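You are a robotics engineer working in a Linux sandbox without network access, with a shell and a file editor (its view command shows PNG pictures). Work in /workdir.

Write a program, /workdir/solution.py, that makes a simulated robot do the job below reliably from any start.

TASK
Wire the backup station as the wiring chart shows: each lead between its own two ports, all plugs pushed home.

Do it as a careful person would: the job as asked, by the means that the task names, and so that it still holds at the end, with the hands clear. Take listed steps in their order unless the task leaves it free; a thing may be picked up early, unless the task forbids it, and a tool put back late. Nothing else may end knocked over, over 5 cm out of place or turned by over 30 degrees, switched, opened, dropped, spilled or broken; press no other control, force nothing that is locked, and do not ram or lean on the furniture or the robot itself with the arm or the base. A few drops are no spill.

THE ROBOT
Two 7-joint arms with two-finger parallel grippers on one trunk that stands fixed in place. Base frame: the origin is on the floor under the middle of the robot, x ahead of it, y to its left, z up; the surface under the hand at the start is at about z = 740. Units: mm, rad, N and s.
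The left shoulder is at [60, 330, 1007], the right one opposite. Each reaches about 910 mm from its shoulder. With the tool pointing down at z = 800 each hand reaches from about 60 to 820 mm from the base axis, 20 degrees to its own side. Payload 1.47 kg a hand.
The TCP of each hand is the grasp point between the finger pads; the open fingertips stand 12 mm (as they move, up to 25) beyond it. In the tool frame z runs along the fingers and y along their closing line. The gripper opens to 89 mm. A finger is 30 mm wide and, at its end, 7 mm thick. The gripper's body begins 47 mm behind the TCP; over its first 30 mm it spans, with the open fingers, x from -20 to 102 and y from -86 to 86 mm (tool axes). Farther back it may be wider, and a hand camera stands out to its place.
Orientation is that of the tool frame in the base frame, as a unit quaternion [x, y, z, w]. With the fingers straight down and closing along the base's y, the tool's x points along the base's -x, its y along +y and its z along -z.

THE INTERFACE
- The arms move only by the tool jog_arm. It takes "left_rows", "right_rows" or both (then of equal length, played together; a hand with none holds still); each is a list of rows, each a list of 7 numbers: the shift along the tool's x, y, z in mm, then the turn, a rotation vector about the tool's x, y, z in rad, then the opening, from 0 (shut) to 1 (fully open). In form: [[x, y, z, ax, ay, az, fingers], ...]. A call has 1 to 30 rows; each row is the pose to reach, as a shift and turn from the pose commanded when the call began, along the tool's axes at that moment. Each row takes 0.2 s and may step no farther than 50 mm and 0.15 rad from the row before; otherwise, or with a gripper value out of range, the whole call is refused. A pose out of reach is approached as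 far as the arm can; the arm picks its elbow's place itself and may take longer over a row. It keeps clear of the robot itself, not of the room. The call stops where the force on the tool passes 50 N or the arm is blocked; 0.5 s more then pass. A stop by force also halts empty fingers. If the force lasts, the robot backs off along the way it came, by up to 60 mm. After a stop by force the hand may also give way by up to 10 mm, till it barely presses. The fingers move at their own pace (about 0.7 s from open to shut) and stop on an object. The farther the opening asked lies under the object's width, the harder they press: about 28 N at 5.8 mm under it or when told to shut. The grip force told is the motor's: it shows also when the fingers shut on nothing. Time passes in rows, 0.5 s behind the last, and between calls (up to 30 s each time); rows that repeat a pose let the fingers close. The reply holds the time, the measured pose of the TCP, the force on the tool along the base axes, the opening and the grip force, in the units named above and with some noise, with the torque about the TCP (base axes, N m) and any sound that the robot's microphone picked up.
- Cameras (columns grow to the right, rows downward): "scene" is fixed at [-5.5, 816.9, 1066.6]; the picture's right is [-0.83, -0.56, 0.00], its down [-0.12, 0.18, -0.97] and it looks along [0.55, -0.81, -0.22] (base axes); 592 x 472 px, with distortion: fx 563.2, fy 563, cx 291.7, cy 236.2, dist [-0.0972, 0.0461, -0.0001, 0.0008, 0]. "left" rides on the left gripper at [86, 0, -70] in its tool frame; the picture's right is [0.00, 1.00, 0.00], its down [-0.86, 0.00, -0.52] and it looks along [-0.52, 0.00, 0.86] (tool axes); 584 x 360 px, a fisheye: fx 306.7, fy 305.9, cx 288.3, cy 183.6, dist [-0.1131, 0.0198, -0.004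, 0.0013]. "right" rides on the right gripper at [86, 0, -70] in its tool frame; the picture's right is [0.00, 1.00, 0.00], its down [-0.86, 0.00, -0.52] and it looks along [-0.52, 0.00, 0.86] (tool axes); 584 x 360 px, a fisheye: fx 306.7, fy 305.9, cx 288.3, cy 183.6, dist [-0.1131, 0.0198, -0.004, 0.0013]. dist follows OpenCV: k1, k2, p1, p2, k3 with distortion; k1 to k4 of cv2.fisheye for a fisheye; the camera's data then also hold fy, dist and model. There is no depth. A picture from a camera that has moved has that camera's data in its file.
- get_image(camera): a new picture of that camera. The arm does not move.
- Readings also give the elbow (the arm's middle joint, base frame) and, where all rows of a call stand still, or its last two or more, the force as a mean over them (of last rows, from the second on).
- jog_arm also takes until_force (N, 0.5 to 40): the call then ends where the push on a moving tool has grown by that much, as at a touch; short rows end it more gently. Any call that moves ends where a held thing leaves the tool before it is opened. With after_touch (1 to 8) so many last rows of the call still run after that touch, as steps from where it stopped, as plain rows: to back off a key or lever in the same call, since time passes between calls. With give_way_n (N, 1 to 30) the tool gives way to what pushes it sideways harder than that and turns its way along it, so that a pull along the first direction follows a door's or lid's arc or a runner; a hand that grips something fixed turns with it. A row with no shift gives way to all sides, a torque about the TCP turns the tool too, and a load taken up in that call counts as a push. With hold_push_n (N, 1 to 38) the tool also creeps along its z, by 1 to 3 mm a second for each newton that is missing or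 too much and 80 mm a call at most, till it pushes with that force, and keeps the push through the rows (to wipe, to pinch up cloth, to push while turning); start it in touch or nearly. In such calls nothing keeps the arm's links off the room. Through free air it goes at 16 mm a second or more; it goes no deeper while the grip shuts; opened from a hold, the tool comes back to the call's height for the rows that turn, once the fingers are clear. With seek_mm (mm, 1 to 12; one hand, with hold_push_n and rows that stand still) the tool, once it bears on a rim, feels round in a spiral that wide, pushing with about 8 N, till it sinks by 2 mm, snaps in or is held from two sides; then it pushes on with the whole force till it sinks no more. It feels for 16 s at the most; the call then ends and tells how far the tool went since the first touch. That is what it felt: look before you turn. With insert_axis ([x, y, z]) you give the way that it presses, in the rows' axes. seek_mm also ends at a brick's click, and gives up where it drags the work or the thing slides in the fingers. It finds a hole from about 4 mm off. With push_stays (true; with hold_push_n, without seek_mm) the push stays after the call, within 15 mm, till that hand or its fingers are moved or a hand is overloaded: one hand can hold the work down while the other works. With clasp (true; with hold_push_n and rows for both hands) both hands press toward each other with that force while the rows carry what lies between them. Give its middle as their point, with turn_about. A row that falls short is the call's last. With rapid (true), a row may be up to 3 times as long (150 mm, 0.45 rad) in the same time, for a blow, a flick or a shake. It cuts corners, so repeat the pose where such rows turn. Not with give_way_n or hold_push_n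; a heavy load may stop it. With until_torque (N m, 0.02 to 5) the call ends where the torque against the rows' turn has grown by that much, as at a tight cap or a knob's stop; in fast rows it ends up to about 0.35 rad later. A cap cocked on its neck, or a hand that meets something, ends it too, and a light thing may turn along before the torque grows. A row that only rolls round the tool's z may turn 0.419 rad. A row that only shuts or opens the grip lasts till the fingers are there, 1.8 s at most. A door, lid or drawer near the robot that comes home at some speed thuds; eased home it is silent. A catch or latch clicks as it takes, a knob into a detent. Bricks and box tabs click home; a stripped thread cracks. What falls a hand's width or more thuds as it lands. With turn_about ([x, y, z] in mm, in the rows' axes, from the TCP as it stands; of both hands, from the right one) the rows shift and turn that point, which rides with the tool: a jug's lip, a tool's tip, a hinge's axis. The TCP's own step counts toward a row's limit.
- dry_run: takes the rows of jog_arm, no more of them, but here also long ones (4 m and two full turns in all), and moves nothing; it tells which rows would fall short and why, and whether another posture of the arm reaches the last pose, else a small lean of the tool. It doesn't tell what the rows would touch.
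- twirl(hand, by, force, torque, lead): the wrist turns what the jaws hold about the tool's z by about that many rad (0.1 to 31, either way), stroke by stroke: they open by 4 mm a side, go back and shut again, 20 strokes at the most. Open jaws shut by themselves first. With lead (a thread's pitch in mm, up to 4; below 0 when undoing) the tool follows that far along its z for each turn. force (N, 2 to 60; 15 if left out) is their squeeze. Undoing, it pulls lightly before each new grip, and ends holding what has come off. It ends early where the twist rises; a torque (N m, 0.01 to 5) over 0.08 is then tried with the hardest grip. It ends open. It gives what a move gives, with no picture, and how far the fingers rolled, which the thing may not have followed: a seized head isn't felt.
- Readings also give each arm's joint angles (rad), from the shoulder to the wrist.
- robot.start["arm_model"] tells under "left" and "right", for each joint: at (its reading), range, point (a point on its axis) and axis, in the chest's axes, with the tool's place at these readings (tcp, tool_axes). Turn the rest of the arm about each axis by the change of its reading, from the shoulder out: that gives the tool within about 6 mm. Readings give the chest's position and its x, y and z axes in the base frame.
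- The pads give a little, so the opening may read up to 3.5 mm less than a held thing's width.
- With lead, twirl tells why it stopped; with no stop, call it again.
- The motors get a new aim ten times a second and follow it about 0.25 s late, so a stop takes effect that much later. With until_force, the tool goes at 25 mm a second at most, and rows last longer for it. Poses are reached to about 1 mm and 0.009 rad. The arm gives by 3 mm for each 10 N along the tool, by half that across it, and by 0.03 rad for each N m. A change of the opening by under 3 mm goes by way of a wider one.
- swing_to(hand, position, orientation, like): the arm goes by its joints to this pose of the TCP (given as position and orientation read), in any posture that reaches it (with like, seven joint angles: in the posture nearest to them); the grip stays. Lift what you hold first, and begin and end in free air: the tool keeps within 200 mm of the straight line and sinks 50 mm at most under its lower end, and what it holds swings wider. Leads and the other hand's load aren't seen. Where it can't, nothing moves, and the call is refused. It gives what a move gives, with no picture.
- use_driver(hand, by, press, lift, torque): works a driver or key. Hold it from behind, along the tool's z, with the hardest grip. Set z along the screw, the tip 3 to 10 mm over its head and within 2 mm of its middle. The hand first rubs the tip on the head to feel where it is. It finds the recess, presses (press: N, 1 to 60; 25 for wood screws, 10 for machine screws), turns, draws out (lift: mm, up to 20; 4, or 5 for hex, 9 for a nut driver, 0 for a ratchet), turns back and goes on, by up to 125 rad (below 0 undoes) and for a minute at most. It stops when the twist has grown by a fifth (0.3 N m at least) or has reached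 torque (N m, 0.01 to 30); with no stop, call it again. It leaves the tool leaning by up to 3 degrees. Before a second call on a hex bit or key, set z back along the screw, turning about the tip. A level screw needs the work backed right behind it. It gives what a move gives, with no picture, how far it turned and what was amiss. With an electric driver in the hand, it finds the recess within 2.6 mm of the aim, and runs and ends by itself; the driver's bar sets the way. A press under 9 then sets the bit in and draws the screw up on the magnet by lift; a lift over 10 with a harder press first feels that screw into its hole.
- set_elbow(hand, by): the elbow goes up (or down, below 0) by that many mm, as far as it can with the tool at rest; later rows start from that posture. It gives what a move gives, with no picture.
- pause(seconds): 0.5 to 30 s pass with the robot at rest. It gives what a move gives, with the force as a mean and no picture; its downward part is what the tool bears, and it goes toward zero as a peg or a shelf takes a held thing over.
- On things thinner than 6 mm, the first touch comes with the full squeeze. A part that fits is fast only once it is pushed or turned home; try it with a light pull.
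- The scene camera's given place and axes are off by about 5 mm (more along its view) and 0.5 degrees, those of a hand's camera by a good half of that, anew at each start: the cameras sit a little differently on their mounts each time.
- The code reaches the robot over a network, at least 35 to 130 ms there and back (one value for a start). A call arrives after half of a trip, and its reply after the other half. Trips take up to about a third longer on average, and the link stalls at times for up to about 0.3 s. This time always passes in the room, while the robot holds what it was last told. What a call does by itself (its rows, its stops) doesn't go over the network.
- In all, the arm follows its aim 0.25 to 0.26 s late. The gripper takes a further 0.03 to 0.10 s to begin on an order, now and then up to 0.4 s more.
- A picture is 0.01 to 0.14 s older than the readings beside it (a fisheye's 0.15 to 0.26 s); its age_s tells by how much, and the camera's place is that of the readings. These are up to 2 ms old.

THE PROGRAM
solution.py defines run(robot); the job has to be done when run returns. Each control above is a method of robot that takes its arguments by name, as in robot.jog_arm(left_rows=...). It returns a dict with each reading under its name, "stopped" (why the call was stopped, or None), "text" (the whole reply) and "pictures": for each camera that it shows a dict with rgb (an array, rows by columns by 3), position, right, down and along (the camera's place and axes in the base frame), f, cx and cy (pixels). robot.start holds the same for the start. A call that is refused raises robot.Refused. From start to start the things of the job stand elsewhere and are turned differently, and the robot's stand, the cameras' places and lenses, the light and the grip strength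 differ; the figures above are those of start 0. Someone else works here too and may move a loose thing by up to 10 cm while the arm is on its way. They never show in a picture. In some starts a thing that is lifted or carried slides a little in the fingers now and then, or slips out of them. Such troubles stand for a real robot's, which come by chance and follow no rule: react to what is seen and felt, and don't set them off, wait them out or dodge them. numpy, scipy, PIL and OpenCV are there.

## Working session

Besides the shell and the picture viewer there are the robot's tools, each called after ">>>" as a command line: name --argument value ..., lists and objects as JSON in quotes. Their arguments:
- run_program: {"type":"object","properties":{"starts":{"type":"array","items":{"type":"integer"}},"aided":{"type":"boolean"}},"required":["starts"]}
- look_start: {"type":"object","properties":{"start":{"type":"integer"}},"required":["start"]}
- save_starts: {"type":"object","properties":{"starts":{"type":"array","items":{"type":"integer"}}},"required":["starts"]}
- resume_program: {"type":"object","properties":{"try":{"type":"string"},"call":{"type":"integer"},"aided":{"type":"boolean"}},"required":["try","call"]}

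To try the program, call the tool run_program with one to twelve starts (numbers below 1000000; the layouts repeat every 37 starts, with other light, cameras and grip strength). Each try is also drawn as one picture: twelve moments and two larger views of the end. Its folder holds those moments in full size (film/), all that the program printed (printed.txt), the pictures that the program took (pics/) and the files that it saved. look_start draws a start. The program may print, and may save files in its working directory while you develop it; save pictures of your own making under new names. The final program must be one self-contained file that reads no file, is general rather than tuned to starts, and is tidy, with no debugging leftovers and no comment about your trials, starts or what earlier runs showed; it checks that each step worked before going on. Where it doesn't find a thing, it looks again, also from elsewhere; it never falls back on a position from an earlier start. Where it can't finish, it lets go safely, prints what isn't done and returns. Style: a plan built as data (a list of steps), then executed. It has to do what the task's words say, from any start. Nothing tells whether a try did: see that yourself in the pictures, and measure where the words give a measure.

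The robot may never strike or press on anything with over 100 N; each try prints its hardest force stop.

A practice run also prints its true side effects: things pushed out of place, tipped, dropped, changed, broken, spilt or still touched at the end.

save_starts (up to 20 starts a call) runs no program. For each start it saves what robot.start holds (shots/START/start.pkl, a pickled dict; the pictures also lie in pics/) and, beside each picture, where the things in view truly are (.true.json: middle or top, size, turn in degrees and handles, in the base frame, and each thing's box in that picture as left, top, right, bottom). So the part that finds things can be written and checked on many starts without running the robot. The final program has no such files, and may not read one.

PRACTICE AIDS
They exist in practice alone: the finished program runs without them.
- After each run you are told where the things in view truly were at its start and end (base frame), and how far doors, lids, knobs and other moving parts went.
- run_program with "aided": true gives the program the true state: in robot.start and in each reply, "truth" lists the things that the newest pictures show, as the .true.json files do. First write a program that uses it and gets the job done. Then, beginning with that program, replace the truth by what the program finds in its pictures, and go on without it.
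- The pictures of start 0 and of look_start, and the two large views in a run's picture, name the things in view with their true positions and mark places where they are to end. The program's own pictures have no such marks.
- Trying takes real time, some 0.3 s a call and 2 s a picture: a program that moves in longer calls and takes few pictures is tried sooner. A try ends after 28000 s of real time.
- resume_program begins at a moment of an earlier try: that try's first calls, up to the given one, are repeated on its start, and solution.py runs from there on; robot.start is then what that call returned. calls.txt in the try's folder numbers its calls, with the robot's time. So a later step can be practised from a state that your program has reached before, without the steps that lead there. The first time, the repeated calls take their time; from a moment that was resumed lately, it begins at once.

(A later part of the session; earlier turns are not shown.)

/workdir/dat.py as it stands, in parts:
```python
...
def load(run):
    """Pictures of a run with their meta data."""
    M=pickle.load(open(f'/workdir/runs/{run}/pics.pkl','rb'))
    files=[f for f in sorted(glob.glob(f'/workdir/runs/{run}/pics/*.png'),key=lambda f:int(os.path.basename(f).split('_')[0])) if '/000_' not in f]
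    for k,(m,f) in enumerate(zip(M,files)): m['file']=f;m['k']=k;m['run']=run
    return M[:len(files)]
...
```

```bash
cd /workdir; cat src/e_job.py; cat dev.py; cat dat.py; cat lg.py
```

```text
# ---------------------------------------------------------------- the job

SURVEY = [(-185, 330), (-185, -90)]  # where a hand stands to see the whole table
SEARCH = [(-185, -370), (-185, 120), (-70, 530), (-70, -510)]


class Job:
    """What is known of the station, and the steps that wire it."""

    def __init__(self, robot):
        self.rig = Rig(robot)
        self.hands = [Hand(self.rig, name) for name in ('left', 'right')]
        self.parked = set()
        self.bezels = []
        self.chart = None
        self.filled = set()
        self.sightings = {colour: [] for colour in LEADS}
        self.clutter = np.ones(np.ptp(TABLE, axis=1), np.float32)
        self.load = None  # the hand that holds a plug, the plug as it lay, and the pose that it was taken in

    # -------- getting about

    @property
    def boxes(self):
        return FIXTURES + [seated_box(port) for port in self.filled]

    def set_frame(self, frame):
        turn = frame.yaw - self.rig.frame.yaw
        self.rig.frame = frame
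        for hand in self.hands:
            hand.aim = hand.aim._replace(yaw=hand.aim.yaw - turn)
            hand.aim = hand.pose

    def travel(self, hand, goal, step=45):
        self.make_room(hand)
        self.parked.discard(hand)
        hand.go(*route(hand.aim, goal, hand.opening, self.boxes), step=step)

    def park(self, hand):
        if hand not in self.parked:
            frame = self.rig.frame
            rest = Pose(frame.point([300, hand.side * 500, frame.origin[2] + 260]),
                        hand.side * np.clip(hand.side * (hand.aim.yaw + frame.yaw), 35, 380) - frame.yaw)
            hand.go(*route(hand.aim, rest, hand.opening, self.boxes))
            self.parked.add(hand)

    def make_room(self, hand):
        """Gets the other hand out of this one's way."""
        self.park(next(other for other in self.hands if other is not hand))

    def cheapest(self, options, way_of):
        """Of (cost, hand, choice) options, the cheapest whose way its arm can follow; None if there is none."""
        for _, hand, choice in sorted(options, key=lambda o: o[0] + 8 * (o[1] in self.parked))[:14]:
            self.make_room(hand)
            if hand.can_follow(way_of(hand, choice)):
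                return hand, choice
        return None, None

    def go_to_look(self, pose):
        """Brings whichever hand suits best to a pose, and returns it."""
        options = [(hand.effort(goal) + np.linalg.norm(goal.at - hand.aim.at) / 40, hand, goal)
                   for hand in self.hands for goal in hand.windings(pose)]
        hand, goal = self.cheapest(options, lambda h, goal: route(h.aim, goal, h.opening, self.boxes))
        if not hand:
            raise Setback('no hand reaches the place to look from')
        self.travel(hand, goal)
        return hand

    # -------- looking

    def note_bezels(self, picture):
        self.bezels += [(*self.rig.frame.to_base([x, y, 0])[:2], weight) for x, y, weight in find_bezels(picture)]

    def fit_frame(self):
        middle, yaw, count = fit_row(self.bezels)
        if count >= 6:
            self.set_frame(Frame((*middle, self.rig.frame.origin[2]), yaw))
        return count >= 6

    def find_station(self):
        shifts = {hand.name: hand.mount_shift for hand in self.hands}
        for name, data in self.rig.robot.start['pictures'].items():
            self.note_bezels(Picture(data, self.rig.frame, shifts.get(name, (0, 0, 0))))
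        for hand, (aside, turn) in itertools.product(self.hands, ((200, 25), (350, 50))):
            if self.fit_frame():
                return
            hand.go(Pose(np.array([330, hand.side * aside, 300]), hand.side * turn, 15))
            self.note_bezels(hand.picture())
        if not self.fit_frame():
            raise Setback('the row of ports is not to be seen')

    def read_chart(self):
        for x, y, pitch in ((-140, 45, 58), (-260, 45, 40), (-160, 110, 55), (-160, -20, 55)):
            hand = self.go_to_look(Pose(np.array([x, y, 290]), 0, pitch))
            self.chart = read_chart(hand.picture())
            if self.chart:
                return
        raise Setback('the chart can not be read')

    def loose_count(self, colour):
        return 2 - sum(self.chart[port] == colour for port in self.filled)

    def look(self, hand):
        """Takes a picture of the table, and notes the loose plugs and the clutter in it."""
        view = TopView(hand.picture(), self.boxes)
        rows, columns = np.nonzero(view.valid)
        self.clutter[tuple((np.c_[rows, columns] + view.corner - TABLE[:, 0]).T)] = view.clutter[rows, columns]
        for colour in filter(self.loose_count, LEADS):
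            unseen = [plug for plug in self.sightings[colour] if not view.shows(plug.at)]
            self.sightings[colour] = clearest(unseen + view.plugs(colour), 20)
        return view

    def survey(self):
        for x, y in SURVEY:
            self.note_bezels(self.look(self.go_to_look(Pose(np.array([x, y, 225])))).picture)
        self.fit_frame()

    def loose_plugs(self, colour):
        return self.sightings[colour][:self.loose_count(colour)]

    def search(self, colour):
        """Looks over the table until a loose plug of that colour shows."""
        lead_y = np.mean([port.y for port in PORTS if self.chart[port] == colour])
        for x, y in sorted(SURVEY, key=lambda spot: abs(spot[1] - lead_y - 100)) + SEARCH:
            if self.loose_plugs(colour):
                return
            try:
                self.look(self.go_to_look(Pose(np.array([x, y, 225]))))
            except Setback:
                continue
        if not self.loose_plugs(colour):
            raise Setback(f'no loose {colour} plug is to be seen')

    def free_spots(self, near):
        """Places on the table in front of the row, the barest and nearest first."""
        crowding = cv2.filter2D(self.clutter, -1, disc(36).astype(np.float32))
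        spots = corners(range(-205, -109, 16), range(-480, 541, 20), (0,))
        costs = [crowding[tuple((spot[:2] - TABLE[:, 0]).astype(int))] + 1.2 * np.linalg.norm((spot - near)[:2])
                 for spot in spots]
        return spots[np.argsort(costs)]

    def feel_table(self):
        """Finds the table's height by a light touch on a bare spot."""
        hand = next(hand for hand in self.hands if hand not in self.parked)
        spot = self.free_spots(hand.aim.at)[0]
        hand = self.go_to_look(Pose(spot + UP * 95))
        hand.opening = 30
        hand.go(hand.aim.at_height(60))
        if all(hand.move(hand.aim.at_height(z), step, until_force=4) for z, step in ((32, 5), (18, 1.2), (0, 2))):
            raise Setback('the table was not felt')
        error = hand.pose.at[2] - finger_length(hand.opening)
        hand.go(hand.aim.at_height(95))
        self.set_frame(Frame(self.rig.frame.origin + UP * error, self.rig.frame.yaw))

    # -------- handling plugs

    def choose_grip(self, plug, port):
        def way_of(hand, grip):
            way = route(hand.aim, grip.pose, grip.opening, self.boxes)
            return way + ([grip.pose.at_height(95), grip.home.moved([-45, 0, 35]), grip.home] if grip.home else [])

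        options = [(cost, grip.hand, grip) for cost, grip in grips(self.hands, plug, port, self.boxes)]
        _, grip = self.cheapest(options, way_of)
        if not grip:
            raise Setback(f'no grip reaches the {plug.colour} plug')
        return grip

    def look_closely(self, plug, grip):
        """Looks from just above a grip; returns the view and the plug as it lies now."""
        hand, pose = grip.hand, grip.pose.at_height(125)._replace(pitch=max(grip.pose.pitch - 8, 0))
        while clearance(pose, grip.opening, self.boxes) < 12:
            pose = pose.moved(UP * 15)
        hand.opening = grip.opening
        self.travel(hand, pose)
        view = self.look(hand)
        near = [other for other in self.sightings[plug.colour] if view.shows(other.at) and other.distance(plug) < 130]
        if not near:
            self.sightings[plug.colour] = []
            raise Setback(f'the {plug.colour} plug is not where it was seen')
        return view, min(near, key=lambda other: other.distance(plug) - 100 * other.score)

    def lower(self, hand, goal):
        """Comes down gently on a pose; returns how far above it the hand was stopped."""
        hand.settle()
        if not hand.move(goal, step=2, until_force=4):
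            hand.go(hand.aim.moved(UP * 0.8))
        return hand.pose.at[2] - goal.at[2]

    def rake(self, grip, shift):
        """Comes down off the grip, and combs along both sides of the plug to push away what lies there."""
        hand, ahead = grip.hand, heading(grip.pose.yaw)
        start = grip.pose.moved(shift * ahead)
        self.travel(hand, start.moved(UP * 17))
        self.lower(hand, start)
        end = grip.pose.moved(-np.sign(shift) * 22 * ahead).at_height(hand.aim.at[2])
        hand.move(end, step=5, until_force=12)
        hand.go(hand.aim.moved(np.sign(shift) * 6 * ahead), hand.aim.moved(np.sign(shift) * 6 * ahead + UP * 30))

    def pick(self, plug, grip):
        hand = grip.hand
        self.travel(hand, grip.pose.moved(UP * 17))
        if self.lower(hand, grip.pose) > 5.5:
            raise Setback(f'a finger came down on something beside the {plug.colour} plug')
        hand.set_opening(0)
        self.load = hand, plug._replace(yaw=hand.pose.yaw - grip.turn), hand.pose
        slack = 2.5 if grip.turn % 90 == 0 else 15
        if abs(hand.width - span_across(plug, grip.turn)) > slack:
            width = hand.width
            self.let_go()
            raise Setback(f'the grip on the {plug.colour} plug reads {width:.1f} mm')
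        self.sightings[plug.colour] = [other for other in self.sightings[plug.colour] if other.distance(plug) > 10]

    def carry(self, goal):
        hand = self.load[0]
        width = hand.width
        self.travel(hand, goal, step=25)
        if abs(hand.width - width) > 2.5:
            raise Setback('the plug has slipped')

    def let_go(self):
        hand, self.load = self.load[0], None
        hand.set_opening(max(hand.width + 11, 22))
        hand.go(hand.aim.moved(UP * 35))

    def put_down(self, port=None):
        """Lays the held plug on a bare spot from which it can go to a port; returns it as it lies there."""
        hand, plug, taken = self.load
        near = plug.at if port is None else np.array([plug.at[0], (3 * plug.at[1] + port.y) / 4, 0])
        options = []
        for rank, spot in enumerate(self.free_spots(near)[:60]):
            for yaw in (plug.yaw, 0):
                laid = plug._replace(at=spot + UP * plug.kind.height / 2, yaw=yaw)
                poses = [pose for pose in hand.windings(pose_to_bring(plug, taken, laid))
                         if abs(pose.yaw - hand.aim.yaw) < 200]
                onward = [cost for cost, grip in grips(self.hands, laid, port, self.boxes, [0])
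                          if grip.home or not port] if poses else []
                options += [(min(onward) + hand.effort(pose) + 2 * rank, hand, (laid, pose))
                            for pose in poses if onward]
            if sum(cost < 40 for cost, _, _ in options) >= 4:
                break
        _, choice = self.cheapest(options, lambda h, choice: route(h.aim, choice[1], h.opening, self.boxes))
        if not choice:
            raise Setback(f'there is no place to lay the {plug.colour} plug')
        laid, pose = choice
        self.carry(pose.moved(UP * 12))
        self.lower(hand, pose)
        self.let_go()
        self.sightings[plug.colour].insert(0, laid)
        return laid

    def take(self, plug, port):
        """Picks a plug up, after clearing what lies against it; returns the grip."""
        for rakes_left in (2, 1, 0):
            view, plug = self.look_closely(plug, self.choose_grip(plug, port))
            grip = self.choose_grip(plug, port)
            ahead = heading(grip.pose.yaw)
            _, opening, shift = next(
                option for option in landing(view, plug, grip) if (rakes_left or not option[2]) and (
                    option[1:] == (grip.opening, 0) or all(
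                        clearance(grip.pose.moved(along * ahead), option[1], self.boxes) > 3
                        for along in (option[2], -np.sign(option[2]) * 22))))
            grip.hand.opening = opening
            if not shift:
                break
            self.rake(grip, shift)
        self.pick(plug, grip)
        return grip

    def insert(self, port, grip):
        hand, plug, taken = self.load
        home = pose_to_bring(plug, taken, seated(plug.colour, port), grip.home.roll)._replace(yaw=grip.home.yaw)
        self.carry(home.moved([-42, 0, 0]))
        bezels = [y - port.y for x, y, _ in find_bezels(hand.picture()) if abs(x) < 12 and abs(y - port.y) < 6]
        home = home.moved([0, np.mean(bezels or 0), 0])
        for seek in (4, 8):
            hand.go(home.moved([-plug.kind.tip - 9, 0, 0]))
            hand.settle()
            hand.jog([hand.aim] * 5, hold_push_n=20, seek_mm=seek, insert_axis=hand.aim.axes[0].tolist())
            snapped = 'snap' in self.rig.reply['text']
            hand.aim = hand.pose
            if snapped and abs(hand.aim.at[0] - home.at[0]) < 7:
                self.filled.add(port)
                self.let_go()
                return
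            hand.go(hand.aim.moved([-14, 0, 0]), step=5)
        hand.go(hand.aim.moved([-25, 0, 0]))
        raise Setback(f'the {plug.colour} plug did not go into {port.name}')

    def clear_port(self, port, spared):
        """Moves loose plugs away that would be out of reach under a plug in that port."""
        for colour in LEADS:
            for plug in self.loose_plugs(colour):
                if np.hypot(plug.at[0] / 100, (plug.at[1] - port.y) / 60) < 1 and plug is not spared:
                    self.take(plug, None)
                    self.put_down()

    def connect(self, colour, port):
        """Brings a loose plug of that colour to a port; of two, the one nearer to the devices."""
        def next_plug():
            self.search(colour)
            return max(self.loose_plugs(colour), key=lambda plug: plug.at[0])

        self.clear_port(port, next_plug())
        plug = next_plug()
        for _ in range(3):
            grip = self.take(plug, port)
            if grip.home:
                self.insert(port, grip)
                self.travel(grip.hand, Pose(np.array([-105, port.y, 170]), grip.home.yaw, 0, grip.home.roll))
                self.look(grip.hand)
                return
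            plug = self.put_down(port)
        raise Setback(f'no grip takes the {colour} plug to {port.name}')

    def recover(self):
        """Lays down what is held, and lifts the hands off the table."""
        if self.load:
            self.load[0].set_opening(0)
        if self.load and self.load[0].width > 6:
            try:
                self.put_down()
            except Setback as setback:
                print(f'while laying a plug down: {setback}')
                self.load[0].move(self.load[0].aim.at_height(self.load[2].at[2]), step=4, until_force=4)
        if self.load:
            self.let_go()
        for hand in self.hands:
            if hand.aim.at[2] < 95:
                hand.move(hand.aim.at_height(95))

    def withdraw(self):
        for hand in self.hands:
            self.park(hand)


# ---------------------------------------------------------------- the plan

PREPARATION = [('find_station',), ('read_chart',), ('survey',), ('feel_table',)]


def wiring_steps(chart, filled):
    """One step for each empty port: lead by lead, and the right-hand port first."""
    return [('connect', colour, port) for colour in LEADS for port in reversed(PORTS)
            if chart[port] == colour and port not in filled]


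def execute(job, step, tries=3):
    """Runs one step, again if it goes wrong; tells whether it was done."""
    for _ in range(tries):
        try:
            getattr(job, step[0])(*step[1:])
            return True
        except Setback as setback:
            print(f'{step[0]}: {setback}')
            try:
                job.recover()
            except Setback as second:
                print(f'recover: {second}')
            if step[0] == 'connect' and step[2] in job.filled:
                return True
    return False


def run(robot):
    job = Job(robot)
    if not all(execute(job, step) for step in PREPARATION):
        print('Not done: nothing is wired.')
        return
    for _ in range(2):
        for step in wiring_steps(job.chart, job.filled):
            execute(job, step)
    execute(job, ('withdraw',))
    for _, colour, port in wiring_steps(job.chart, job.filled):
        print(f'Not done: the {colour} lead is not in {port.name}.')
    print(f'{len(job.filled)} of {len(PORTS)} plugs are home.')


# ================================================================ development logging (not part of the final program)
import pickle as _pk, inspect as _ins, sys as _sys, traceback as _tb
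_LOG = open('log.txt', 'w'); _PICS = []; _JOB = [None]
def _log(*a):
    print(*a, file=_LOG); _LOG.flush()
def _things(r):
    T = r.get('truth')
    return (T['things'] if isinstance(T, dict) else T) or []
def _f(v):
    if isinstance(v, Plug): return f'{v.colour}@{v.at[:2].round(1)}/{v.yaw:.0f}/s{v.score:.2f}'
    if isinstance(v, Port): return v.name
    if isinstance(v, Hand): return v.name
    if isinstance(v, Pose): return f'{v.at.round(1)}y{v.yaw:.0f}p{v.pitch:.0f}r{v.roll:.0f}'
    if isinstance(v, Grip): return f'Grip({v.hand.name} {_f(v.pose)} turn{v.turn} home={_f(v.home)})'
    if isinstance(v, TopView): return 'view'
    if isinstance(v, tuple): return '(' + ','.join(_f(x) for x in v) + ')'
    if isinstance(v, float): return f'{v:.1f}'
    return str(v)[:80]
_N = [0]
_call0 = Rig.call
def _call(self, control, **k):
    r = _call0(self, control, **k); _N[0] += 1
    if control == 'dry_run':
        if 'short' in r['text']: _log(f'      #{_N[0]} dry', r['text'][:170])
    elif control != 'get_image':
        h = 'left' if 'left_rows' in k else 'right'; H = [x for x in _JOB[0].hands if x.name == h][0]
        extra = [l[:170] for l in r['text'].split('\n') if not l.startswith(('left_', 'right_', 'chest', 'clock')) and 'joints allow' not in l]
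        _log(f"      #{_N[0]} t{r['clock']} {h[0]} {_f(H.pose)} F{H.force.round(0)} w{H.width} ez{r[h+'_elbow'][2]:.0f} q7 {r[h+'_joint angles'][6]}", {a: b for a, b in k.items() if 'rows' not in a and a != 'insert_axis'} or '', *extra)
    return r
Rig.call = _call
_pic0 = Hand.picture
def _picture(self):
    p = _pic0(self); J = _JOB[0]
    p.things = _things(self.rig.reply); p.frame = self.rig.frame
    stack = [f.function for f in _ins.stack()[1:12] if not f.function.startswith('_') and f.function != 'wrapped']
    _PICS.append(dict(n=_N[0], hand=self.name, stack=stack, things=p.things, frame=(self.rig.frame.origin, self.rig.frame.yaw), shift=self.mount_shift,
                      opening=self.width, filled=[q.name for q in J.filled], load=J.load and (tuple(J.load[1]), tuple(J.load[2])), target=_T[0] and tuple(_T[0]),
                      data={a: b for a, b in self.rig.reply['pictures'][self.name].items() if a != 'rgb'}))
    _pk.dump(_PICS, open('pics.pkl', 'wb')); _log(f'      #{_N[0]} PIC {len(_PICS)-1}', stack[:2])
    return p
Hand.picture = _picture
_T = [None]
def _trace(name):
    f = getattr(Job, name)
    def wrapped(self, *a, **k):
        _JOB[0] = self
        if name == 'look_closely': _T[0] = a[0]
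        _log(name, *[_f(x) for x in a])
        try: r = f(self, *a, **k)
        except Setback as e: _log('  !!', name, e); raise
        if r is not None: _log('  ->', name, _f(r))
        if name in ('survey', 'feel_table', 'find_station'): _log('  frame', self.rig.frame.origin.round(1), round(self.rig.frame.yaw, 2), {c: [_f(p) for p in v] for c, v in self.sightings.items()} if name == 'survey' else '')
        return r
    setattr(Job, name, wrapped)
for _n in 'find_station read_chart survey feel_table connect choose_grip look_closely rake pick put_down insert recover withdraw check'.split():
    if hasattr(Job, _n): _trace(_n)
if USE_TRUTH:
    def _plugs(self, colour):
        F = self.picture.frame; out = []; ev = self.evidence(colour)
        for t in self.picture.things:
            if t['name'] != colour + ' plug': continue
            c = F.point(t['centre'])
            if c[2] > 22 or not self.shows(c): continue
            c[2] = LEADS[colour].height / 2
            both = [Plug(colour, c + 1.7 * heading(y), wrap(y)) for y in (t['yaw'] + 90 - F.yaw, t['yaw'] - 90 - F.yaw)]
            out.append(max(both, key=lambda p: self._match(ev, p, 3).score)._replace(score=0.9))
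        return out
    TopView.plugs = _plugs
import core as C, numpy as np, pickle, glob, cv2, os, json
np.set_printoptions(precision=1,suppress=True,linewidth=170)
def load(run):
    """Pictures of a run with their meta data."""
    M=pickle.load(open(f'/workdir/runs/{run}/pics.pkl','rb'))
    files=[f for f in sorted(glob.glob(f'/workdir/runs/{run}/pics/*.png'),key=lambda f:int(os.path.basename(f).split('_')[0])) if '/000_' not in f]
    for k,(m,f) in enumerate(zip(M,files)): m['file']=f;m['k']=k;m['run']=run
    return M[:len(files)]
def pic(m):
    d=dict(m['data'],rgb=cv2.imread(m['file'])[:,:,::-1].copy())
    return C.Picture(d,C.Frame(*m['frame']),m['shift'],m['opening'])
def boxes(m): return C.FIXTURES+[C.seated_box(p) for p in C.PORTS if p.name in m['filled']]
def truth(m):
    F=C.Frame(*m['frame'])
    return [(t['name'].split()[0],F.point(t['centre']),C.wrap(t['yaw']+90-F.yaw),t) for t in m['things'] if 'plug' in t['name']]
def sheet(ims,cols=3,name='v/a.png'):
    h=max(i.shape[0] for i in ims);w=max(i.shape[1] for i in ims)
    ims=[cv2.copyMakeBorder(np.ascontiguousarray(i),0,h-i.shape[0],0,w-i.shape[1],0) for i in ims]
    while len(ims)%cols: ims.append(ims[0]*0)
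    cv2.imwrite(name,np.vstack([np.hstack(ims[i:i+cols]) for i in range(0,len(ims),cols)]))
def label(im,t):
    im=np.ascontiguousarray(im);cv2.putText(im,t,(3,14),0,0.5,(0,255,255),1);return im
if __name__=='__main__':
    import sys
    ims=[]
    for a in sys.argv[1:]:
        run,ks=a.split(':');M=load(run)
        for k in ks.split(','): ims.append(label(cv2.imread(M[int(k)]['file']),f"{run[4:]} {k} {M[int(k)]['stack'][0]}"))
    sheet(ims)
import sys,re
# lg.py run pattern before after : compact log excerpts
L=[l.rstrip() for l in open(f'runs/{sys.argv[1]}/log.txt') if ' dry ' not in l]
def short(l):
    l=re.sub(r'stopped in row (\d+) \(\w+ hand\): ',r'STOP\1 ',l);l=re.sub(r'; the commanded.*','',l);l=l.replace('the force on the tool changed by as much as was asked','force').replace("{'until_force': 4}",'G').replace('it sank and bears again, or is held from two sides','sank').replace("'hold_push_n': 20, 'seek_mm': ",'seek')
    l=re.sub(r'the \w+ tool went since the first touch','went',l);l=re.sub(r' +',' ',l);l=re.sub(r' ez\d+ q7 \S+','',l) if len(sys.argv)<6 else l
    return l[:230]
b,a=int(sys.argv[3]),int(sys.argv[4]);last=-1
for i,l in enumerate(L):
    if re.search(sys.argv[2],l):
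        if max(i-b,last+1)>last+1 and (a or b): print('...')
        for j in range(max(i-b,last+1),min(len(L),i+a+1)): print(short(L[j]));last=j
```

```bash
cd /workdir; ls runs; ls runs/008_start0 runs/008_start0/film; cat t2.py; cat t3.py; cat t4.py; cat geo.py | head -60; cat shots/0/pics/000_scene.true.json | head -c 2500
```

```text
003_start0
004_start0
005_start0
005_start1
005_start15
006_start10
006_start15
006_start17
006_start6
007_start15
007_start17
007_start6
008_start0
008_start12
008_start15
008_start16
008_start19
008_start24
runs/008_start0:
calls.txt
film
film.png
log.txt
pics
pics.pkl
printed.txt
solution.py

runs/008_start0/film:
00_0s.png
01_23s.png
02_38s.png
03_64s.png
04_88s.png
05_110s.png
06_138s.png
07_164s.png
08_216s.png
09_272s.png
10_321s.png
11_392s.png
import core as C, numpy as np, pickle, time
from geo import start
class Rb:
    Refused=Exception
    def __init__(s,i): s.start=start(i)
L=pickle.load(open('lay.pkl','rb'))
CH={'red':(8,5),'black':(9,7),'white':(6,4),'yellow':(2,1),'blue':(3,0)}
J=C.Job(Rb(0))
for i in range(37):
    J.rig.frame=C.Frame((*L[i]['o'],740),L[i]['yaw']);out=[];t=time.time()
    for h in J.hands: h.aim=C.Pose(np.zeros(3))
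    for col,ports in CH.items():
        ps=sorted([C.Plug(c,np.r_[p[:2],5.5],y) for c,p,y in L[i]['plugs'] if c==col],key=lambda p:-p.at[0])
        for p,k in zip(ps,ports):
            g=sorted(C.grips(J.hands,p,C.PORTS[k],C.FIXTURES),key=lambda o:o[0])
            if not g: out.append('NONE');continue
            c,g=g[0]
            out.append(g.hand.name[0]+(f"{g.pose.pitch}{'w' if abs(g.pose.yaw)>180 else ''}{'r%d'%g.home.roll if g.home.roll else ''}" if g.home else f'[{g.turn}]')+('*' if c%70>25 else ''))
    print(i,' '.join(out))
print(time.time()-t)
from dat import *
import sys,re
for run in sys.argv[1:]:
    M=load(run);log=open(f'runs/{run}/log.txt').read()
    for m in M:
        if m['stack'][0]!='insert': continue
        p=pic(m);plug,taken=m['load'];plug=C.Plug(*plug);taken=C.Pose(*taken)
        T=[t for t in truth(m) if t[0]==plug.colour and np.linalg.norm(t[1]-p.tcp)<45]
        after=log[log.index(f"PIC {m['k']} "):];s=re.search(r'seek_mm.*',after).group(0);went=re.search(r'touch: (\[.*?\])',s)
        if not T: print(run[4:],m['k'],plug.colour,'none');continue
        c,at,yaw,t=T[0];exp=p.tcp+p.tool_axes@(taken.axes.T@(plug.at-taken.at)*(1,0,1))
        print(run[4:],m['k'],c,'pitch',round(taken.pitch),'err',at+[1.7,0,0]-exp,'yaw',round((yaw+90)%180-90),'tilt',t['tilt'],went and went.group(1),'SNAP' if 'snap' in s else '----')
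from dat import *
from geo import start
for i in range(37):
    s=start(i)
    for h in('left','right'):
        q=s[h+'_joint angles']
        if q[6]>-1.5 or abs(q[4])>0.9 or q[5]<0.5: print(i,h,q,s[h+'_position'])
TY=np.array([375,255,153,91,29,-33,-140,-210,-314,-376])
for run,o in(('008_start0',(548.7,0)),('008_start15',(548.7,50)),('008_start16',(598.7,50)),('008_start19',(698.7,-50)),('008_start24',(698.7,-100))):
    M=load(run);R={}
    for m in M:
        m['frame']=((*o,740),0);p=pic(m)
        for x,y,w in C.find_bezels(p):
            k=abs(TY-y).argmin()
            if abs(x)<15 and abs(y-TY[k])<10: R.setdefault((m['stack'][1] if m['stack'][0]=='look' else m['stack'][0],m['hand']),[]).append((x,y-TY[k],w,abs(y-p.eye[1])<25))
    for k,v in R.items():
        v=np.array(v);print(run[4:],k,len(v),'mean',v[:,:2].mean(0),'sd',v[:,:2].std(0),'w %.4f'%v[:,2].mean(),'ahead',int(v[:,3].sum()))
import numpy as np, cv2, json, pickle
from scipy.spatial.transform import Rotation as Rot
class Cam:
    def __init__(s,p):
        s.rgb=p.get('rgb'); s.o=np.array(p['position'],float)
        R=np.array([p['right'],p['down'],p['along']],float)
        u,_,vt=np.linalg.svd(R); s.R=u@vt
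        s.fx,s.fy,s.cx,s.cy=p['f'],p.get('fy',p['f']),p['cx'],p['cy']
        s.k=np.array(p['dist'],float); s.fish=p['model']=='fisheye'
        s.K=np.array([[s.fx,0,s.cx],[0,s.fy,s.cy],[0,0,1]])
    def proj(s,P):
        P=np.asarray(P,float); q=(P-s.o)@s.R.T
        x,y,z=q[...,0],q[...,1],q[...,2]
        if s.fish:
            r=np.hypot(x,y)+1e-12; t=np.arctan2(r,z); t2=t*t
            d=t*(1+t2*(s.k[0]+t2*(s.k[1]+t2*(s.k[2]+t2*s.k[3]))))/r
            return np.stack([s.cx+s.fx*d*x,s.cy+s.fy*d*y],-1)
        x=x/z;y=y/z;r2=x*x+y*y;k=s.k
        d=1+r2*(k[0]+r2*(k[1]+r2*k[4]))
        return np.stack([s.cx+s.fx*(x*d+2*k[2]*x*y+k[3]*(r2+2*x*x)),s.cy+s.fy*(y*d+k[2]*(r2+2*y*y)+2*k[3]*x*y)],-1)
    def ray(s,uv):
        uv=np.asarray(uv,float)
        if s.fish:
            x=(uv[...,0]-s.cx)/s.fx;y=(uv[...,1]-s.cy)/s.fy;d=np.hypot(x,y)+1e-12;t=d.copy()
            for _ in range(20):
                t2=t*t; t=d/(1+t2*(s.k[0]+t2*(s.k[1]+t2*(s.k[2]+t2*s.k[3]))))
            v=np.stack([np.sin(t)*x/d,np.sin(t)*y/d,np.cos(t)],-1)
        else:
            n=cv2.undistortPoints(uv.reshape(-1,1,2),s.K,s.k).reshape(uv.shape)
            v=np.concatenate([n,np.ones(n.shape[:-1]+(1,))],-1); v/=np.linalg.norm(v,axis=-1,keepdims=True)
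        return v@s.R
    def onz(s,uv,z):
        d=s.ray(uv); return s.o+d*((z-s.o[2])/d[...,2])[...,None]
    def plane(s,o,ax,ay,w,h,res,interp=cv2.INTER_CUBIC):
        u,v=np.meshgrid(np.arange(w)*res,np.arange(h)*res)
        P=np.asarray(o,float)+u[...,None]*np.asarray(ax,float)+v[...,None]*np.asarray(ay,float)
        m=s.proj(P).astype(np.float32)
        return cv2.remap(s.rgb,m[...,0],m[...,1],interp)
def loadpic(path):
    p=json.load(open(path[:-4]+'.json')); p['rgb']=cv2.imread(path)[:,:,::-1].copy(); return Cam(p)
def tri(cams,uvs):
    A=np.zeros((3,3));b=np.zeros(3)
    for c,uv in zip(cams,uvs):
        d=c.ray(np.array(uv,float)); M=np.eye(3)-np.outer(d,d);A+=M;b+=M@c.o
    return np.linalg.solve(A,b)
def save(n,im): cv2.imwrite(n,np.ascontiguousarray(im[:,:,::-1]) if im.ndim==3 else im)
def start(i): return pickle.load(open(f'/workdir/shots/{i}/start.pkl','rb'))
{"time_s": 0.0, "things": [{"name": "blue lead", "centre": [454.0, 259.0, 742.0], "corners": [[412.0, 371.0, 745.0], [444.0, 162.0, 742.0], [483.0, 163.0, 742.0], [465.0, 378.0, 745.0]], "top_z": 745.0, "box": [183, 327, 295, 393]}, {"name": "blue plug", "centre": [409.0, 393.0, 745.0], "size": [17.0, 11.0, 49.0], "yaw": 8.0, "tilt": 90, "foot_top_z": [740.0, 751.0], "box": [191, 389, 221, 413]}, {"name": "blue plug", "centre": [462.0, 400.0, 745.0], "size": [17.0, 11.0, 49.0], "yaw": 8.0, "tilt": 90, "foot_top_z": [740.0, 751.0], "box": [153, 380, 184, 402]}, {"name": "yellow lead", "centre": [383.0, 116.0, 743.0], "corners": [[326.0, 37.0, 742.0], [362.0, 24.0, 742.0], [449.0, 224.0, 745.0], [396.0, 217.0, 745.0]], "top_z": 746.0, "box": [268, 316, 401, 352]}, {"name": "yellow plug", "centre": [393.0, 239.0, 745.0], "size": [17.0, 11.0, 49.0], "yaw": 8.0, "tilt": 90, "foot_top_z": [740.0, 751.0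], "box": [281, 349, 303, 366]}, {"name": "yellow plug", "centre": [446.0, 247.0, 745.0], "size": [17.0, 11.0, 49.0], "yaw": 8.0, "tilt": 90, "foot_top_z": [740.0, 751.0], "box": [247, 343, 269, 359]}, {"name": "white lead", "centre": [473.0, -30.0, 742.0], "corners": [[418.0, 77.0, 745.0], [475.0, -126.0, 742.0], [516.0, -118.0, 742.0], [470.0, 90.0, 745.0]], "top_z": 745.0, "box": [305, 280, 366, 318]}, {"name": "white plug", "centre": [412.0, 98.0, 745.0], "size": [21.0, 11.0, 49.0], "yaw": 15.0, "tilt": 90, "foot_top_z": [740.0, 751.0], "box": [324, 316, 341, 330]}, {"name": "white plug", "centre": [465.0, 112.0, 745.0], "size": [21.0, 11.0, 49.0], "yaw": 15.0, "tilt": 90, "foot_top_z": [740.0, 751.0], "box": [292, 313, 309, 326]}, {"name": "red lead", "centre": [425.0, -289.0, 742.0], "corners": [[389.0, -378.0, 742.0], [433.0, -384.0, 742.0], [469.0, -177.0, 746.0], [416.0, -169.0, 746.0]], "top_z": 746.0, "box": [379, 257, 450, 281]}, {"name": "red plug", "centre": [419.0, -147.0, 746.0], "size": [12.0, 12.0, 50.0], "yaw": -9.0, "tilt": 90, "foot_top_z": [740.0, 752.0], "box": [385, 279, 402, 288]}, {"name": "red plug", "centre": [473.0, -155.0, 746.0], "size": [12.0, 12.0, 50.0], "yaw": -9.0, "tilt": 90, "foot_top_z": [740.0, 752.0], "box": [363, 274, 379, 282]}, {"name": "black lead", "centre": [312.0, -223.0, 742.0], "corners": [[264.0, -307.0, 742.0], [304.0, -320.0, 742.0], [370.0, -118.0, 746.0], [318.0, -103.0, 746.0]], "top_z": 746.0, "box": [413, 273, 497, 300]}, {"name": "black plug", "centre": [324.0, -81.0, 746.0], "size": [12.0, 12.0, 50.0], "ya
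```

View /workdir/start0/pics/000_scene.png

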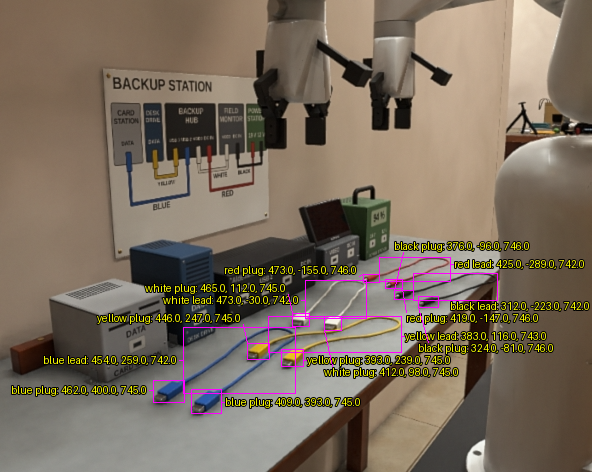

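View /workdir/runs/008_start0/film.png

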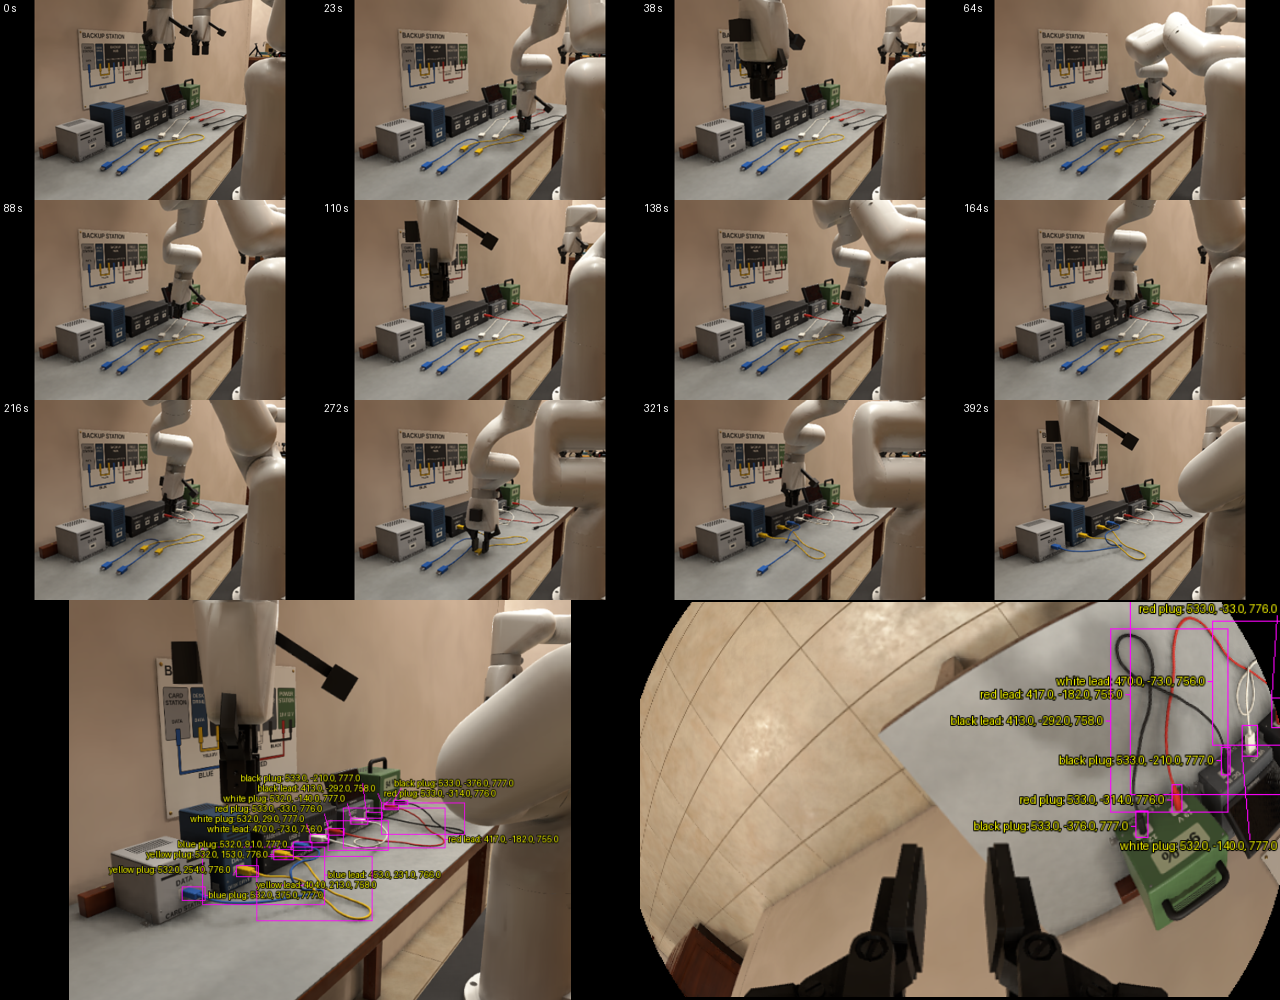

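```bash
cd /workdir; cat lay.py; ls v; python -c "
import pickle,numpy as np
np.set_printoptions(precision=0,suppress=True,linewidth=200)
L=pickle.load(open('lay.pkl','rb'))
for i in range(37):
    print(i,np.array(L[i]['o']),round(L[i]['yaw']),' '.join(f'{c[:2]}({p[0]:.0f},{p[1]:.0f},{y:.0f})' for c,p,y in L[i]['plugs']))
"
```

```text
import core as C, numpy as np, json, pickle, cv2
from geo import start
from ev import true_plugs
L={}
for i in range(37):
    s=start(i);F=C.Frame();sh={h:C.find_mount_shift(C.Picture(s['pictures'][h],F,opening=s[h+'_grip_width'])) for h in('left','right')}
    P=sum([C.find_bezels(C.Picture(s['pictures'][h],F,sh.get(h,(0,0,0)))) for h in('left','right','scene')],[])
    o,yaw,n=C.fit_row(P);F=C.Frame((*o,740),yaw)
    th={}
    for h in('left','right','scene'):
        for t in json.load(open(f'shots/{i}/pics/000_{h}.true.json'))['things']: th[(t['name'],tuple(t['centre']))]=t
    th=list(th.values())
    L[i]=dict(o=o,yaw=yaw,plugs=[(c,p,y) for c,p,y,t in true_plugs(th,F)],leads={t['name'].split()[0]:np.array([F.point(x) for x in t['corners']]) for t in th if 'lead' in t['name']},names=set(t['name'] for t in th))
pickle.dump(L,open('lay.pkl','wb'))
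col=dict(blue=(255,90,40),yellow=(0,220,240),red=(30,30,255),white=(255,255,255),black=(0,0,0))
ims=[]
for i in range(37):
    im=np.full((150,440,3),130,np.uint8);k=0.35
    px=lambda p:(int(220-p[1]*k),int(45-p[0]*k))
    for x0,x1,y0,y1,h in C.FIXTURES[:7]: cv2.rectangle(im,px((x0,y0)),px((x1,y1)),(70,70,70),-1)
    for c,e in L[i]['leads'].items():
        e=e[:,:2]; cv2.polylines(im,[np.array([px(p) for p in e])],False,col[c],1)
    for c,p,y in L[i]['plugs']:
        cv2.line(im,px(p-C.heading(y)*15),px(p+C.heading(y)*20),col[c],4)
    cv2.putText(im,f"{i} {L[i]['o'].round()} n{len(L[i]['plugs'])}",(3,12),0,0.45,(0,255,0),1);cv2.rectangle(im,(0,0),(439,149),(0,0,0))
    ims.append(im)
ims+= [ims[0]*0]*3
cv2.imwrite('v/a.png',np.vstack([np.hstack(ims[i:i+4]) for i in range(0,40,4)]))
print(set.union(*[l['names'] for l in L.values()]))
a.png
b.png
chart.png
scene0.png
scene18.png
scene27.png
scene9.png
0 [547.   0.] 0 bl(-137,395,98) bl(-83,402,98) ye(-153,241,98) ye(-100,249,98) wh(-135,100,105) wh(-82,114,105) re(-128,-145,81) re(-74,-153,81) bl(-223,-79,74) bl(-171,-94,74)
1 [596.  -1.] 0 bl(-99,401,86) bl(-45,397,86) ye(-225,261,116) ye(-177,284,116) wh(-88,80,87) wh(-34,77,87) re(-132,-167,108) re(-80,-150,108) bl(-225,-18,95) bl(-171,-13,95)
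2 [545.  99.] 0 bl(-174,402,60) bl(-128,375,60) ye(-151,223,92) ye(-97,225,92) wh(-113,26,108) wh(-62,43,108) re(-84,-165,107) re(-32,-149,107) bl(-224,-53,90) bl(-170,-55,90)
3 [696. 100.] 0 bl(-121,335,73) bl(-70,319,73) ye(-224,258,72) ye(-172,241,72) wh(-101,34,68) wh(-51,13,68) re(-141,-145,83) re(-76,-156,79) bl(-222,-4,69) bl(-172,-24,68)
4 [597.  -0.] 0 bl(-200,404,91) bl(-146,405,91) ye(-207,314,98) ye(-154,321,98) wh(-97,112,102) wh(-44,123,102) re(-94,-189,120) re(-48,-162,120) bl(-203,-143,119) bl(-157,-117,119)
5 [596.  48.] 0 bl(-55,493,85) bl(-1,488,85) ye(-213,360,84) ye(-159,354,84) wh(-108,149,67) wh(-59,127,67) re(-136,-169,79) re(-83,-179,79) bl(-205,-7,80) bl(-153,-15,75)
6 [697.  -3.] 0 bl(-124,442,110) bl(-73,460,110) ye(-218,381,57) ye(-172,352,57) wh(-77,106,90) wh(-23,106,90) re(-98,-152,78) re(-44,-157,78) bl(-206,-124,93) bl(-154,-132,89)
7 [689. -45.] 0 bl(-100,325,112) bl(-50,345,112) ye(-145,216,92) ye(-91,218,92) wh(-78,138,67) wh(-28,116,67) re(-175,-177,101) re(-122,-169,100) bl(-218,-103,86) bl(-165,-107,86)
8 [597.  -2.] 0 bl(-117,426,81) bl(-63,417,81) ye(-213,274,84) ye(-159,268,84) wh(-95,238,92) wh(-41,239,91) re(-194,-148,71) re(-142,-167,84) bl(-223,-62,75) bl(-169,-52,86)
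9 [548.  99.] -1 bl(-119,358,91) bl(-65,358,91) ye(-208,312,91) ye(-154,312,91) wh(-79,112,116) wh(-30,135,116) re(-144,-158,83) re(-91,-165,83) bl(-207,-67,73) bl(-156,-83,73)
10 [544. 100.] 0 bl(-110,490,51) bl(-68,456,51) ye(-88,359,73) ye(-36,344,73) wh(-106,90,103) wh(-52,101,102) re(-80,-221,102) re(-27,-210,102) bl(-228,-38,81) bl(-174,-48,81)
11 [545.   1.] 0 bl(-23,476,116) bl(26,499,116) ye(-212,210,123) ye(-168,239,124) wh(-93,96,102) wh(-39,104,99) re(-199,-161,98) re(-162,-157,109) bl(-146,-8,77) bl(-93,-16,77)
12 [597. 461.] 45 bl(-106,290,96) bl(-52,295,96) ye(-211,358,59) ye(-164,330,59) wh(-114,107,75) wh(-63,93,75) re(-126,-165,79) re(-79,-178,65) bl(-233,-74,87) bl(-180,-87,81)
13 [684. -86.] 0 bl(-162,393,118) bl(-114,417,118) ye(-132,261,89) ye(-78,259,89) wh(-65,21,82) wh(-11,14,82) re(-84,-206,105) re(-31,-192,105) bl(-194,-37,86) bl(-140,-40,86)
14 [ 644. -101.] 0 bl(-197,418,52) bl(-155,385,52) ye(-204,282,99) ye(-151,289,99) wh(-125,66,114) wh(-75,88,114) re(-125,-192,71) re(-74,-209,71) bl(-218,3,62) bl(-171,-23,62)
15 [547.  50.] 0 bl(-219,400,82) bl(-167,388,84) ye(-208,268,92) ye(-150,273,94) wh(-68,37,87) wh(-14,36,87) re(-96,-68,111) re(-46,-49,111) bl(-229,-45,110) bl(-178,-27,110)
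16 [594.  52.] 0 bl(-163,371,89) bl(-109,369,85) ye(-202,286,99) ye(-148,294,97) wh(-119,31,72) wh(-71,20,77) re(-88,-168,97) re(-34,-162,97) bl(-98,-77,99) bl(-45,-69,99)
17 [647.  98.] 0 bl(-142,406,89) bl(-88,405,89) ye(-219,253,111) ye(-169,272,111) wh(-128,42,106) wh(-76,57,106) re(-80,-149,77) re(-27,-161,78) bl(-231,17,64) bl(-182,-7,64)
18 [549.  96.] 0 bl(-89,469,97) bl(-35,475,97) ye(-160,341,95) ye(-106,346,95) wh(-179,34,88) wh(-125,32,88) re(-131,-211,102) re(-78,-199,102) bl(-234,-71,81) bl(-181,-79,81)
19 [697. -53.] 0 bl(-192,389,124) bl(-147,419,124) ye(-157,325,94) ye(-103,328,94) wh(-92,249,82) wh(-38,242,82) re(-186,-159,109) re(-99,-171,98) bl(-231,-103,114) bl(-179,-86,113)
20 [646.  99.] 0 bl(-48,487,53) bl(-5,454,53) ye(-205,239,127) ye(-162,271,127) wh(-91,94,62) wh(-44,69,62) re(-127,-190,56) re(-83,-221,56) bl(-234,-61,111) bl(-188,-41,113)
21 [696. -51.] 0 bl(-45,490,52) bl(-2,456,52) ye(-227,303,108) ye(-175,319,108) wh(-102,129,74) wh(-50,114,74) re(-128,-175,87) re(-74,-177,87) bl(-98,-7,100) bl(-45,3,100)
22 [602. -67.] 0 bl(-105,357,74) bl(-53,343,74) ye(-224,273,101) ye(-171,283,101) wh(-116,118,97) wh(-62,126,97) re(-133,-179,109) re(-81,-160,109) bl(-233,19,95) bl(-179,25,95)
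23 [646.  46.] 0 bl(-35,495,103) bl(17,507,103) ye(-199,196,55) ye(-155,165,55) wh(-122,75,72) wh(-71,59,72) re(-93,-204,77) re(-40,-215,77) bl(-205,1,78) bl(-152,-11,78)
24 [ 696. -101.] 0 bl(8,464,100) bl(61,473,101) ye(-222,184,115) ye(-173,207,115) wh(-80,12,85) wh(-26,8,84) re(-77,-149,76) re(-25,-163,75) bl(-229,-53,98) bl(-176,-45,98)
25 [643. -50.] 0 bl(18,519,58) bl(63,492,58) ye(-203,372,91) ye(-149,372,91) wh(-98,128,70) wh(-47,109,70) re(-113,-211,76) re(-61,-225,76) bl(-224,-2,66) bl(-175,-24,66)
26 [545. -53.] 0 bl(-108,305,121) bl(-61,332,121) ye(-235,352,86) ye(-181,349,86) wh(-64,35,96) wh(-10,41,96) re(-106,-157,108) re(-55,-140,109) bl(-158,0,84) bl(-104,-6,84)
27 [648. 109.] 0 bl(-127,398,77) bl(-74,386,77) ye(-213,250,84) ye(-159,246,84) wh(-139,34,101) wh(-86,44,101) re(-96,-234,104) re(-44,-221,104) bl(-215,-58,57) bl(-170,-88,57)
28 [644. 100.] 0 bl(-205,427,60) bl(-158,400,60) ye(-202,304,86) ye(-148,300,86) wh(-119,98,115) wh(-70,121,115) re(-123,-175,110) re(-73,-157,110) bl(-214,-16,119) bl(-166,10,119)
29 [693. -53.] 0 bl(-144,396,113) bl(-95,418,113) ye(-232,306,87) ye(-178,304,87) wh(-96,116,76) wh(-44,103,76) re(-112,-156,104) re(-60,-143,104) bl(-222,-62,92) bl(-168,-61,92)
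30 [592. -51.] 0 bl(-59,502,75) bl(-7,487,75) ye(-218,344,113) ye(-169,365,113) wh(-91,96,121) wh(-44,124,121) re(-191,-152,88) re(-137,-154,88) bl(-229,-4,78) bl(-176,-15,78)
31 [652.   0.] 1 bl(-14,479,104) bl(38,493,104) ye(-228,337,66) ye(-178,316,66) wh(-105,141,65) wh(-56,118,65) re(-118,-206,105) re(-66,-193,105) bl(-223,-27,84) bl(-169,-31,84)
32 [607. -64.] 0 bl(-129,356,122) bl(-83,385,122) ye(-246,213,79) ye(-193,204,79) wh(-89,94,55) wh(-45,64,55) re(-132,-134,97) re(-77,-127,96) bl(-212,12,63) bl(-166,-11,62)
33 [594.  48.] 0 bl(-110,324,71) bl(-65,314,64) ye(-225,340,86) ye(-171,336,84) wh(-106,51,106) wh(-54,66,106) re(-102,-169,75) re(-50,-183,75) bl(-212,5,84) bl(-158,-1,84)
34 [647.  -0.] 0 bl(-135,450,109) bl(-84,467,109) ye(-207,377,97) ye(-153,384,97) wh(-121,-1,123) wh(-76,28,122) re(-142,-157,93) re(-88,-155,92) bl(-225,3,52) bl(-183,-31,50)
35 [647.  49.] 0 bl(-100,485,77) bl(-47,473,77) ye(-241,275,95) ye(-187,280,95) wh(-76,38,79) wh(-23,27,79) re(-130,-155,65) re(-81,-178,65) bl(-234,-58,85) bl(-180,-63,85)
36 [ 696. -100.] 0 bl(-91,334,108) bl(-40,351,108) ye(-204,280,80) ye(-151,271,80) wh(-97,102,55) wh(-53,71,55) re(-100,-28,90) re(-46,-29,90) bl(-204,-57,69) bl(-154,-76,69)
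```

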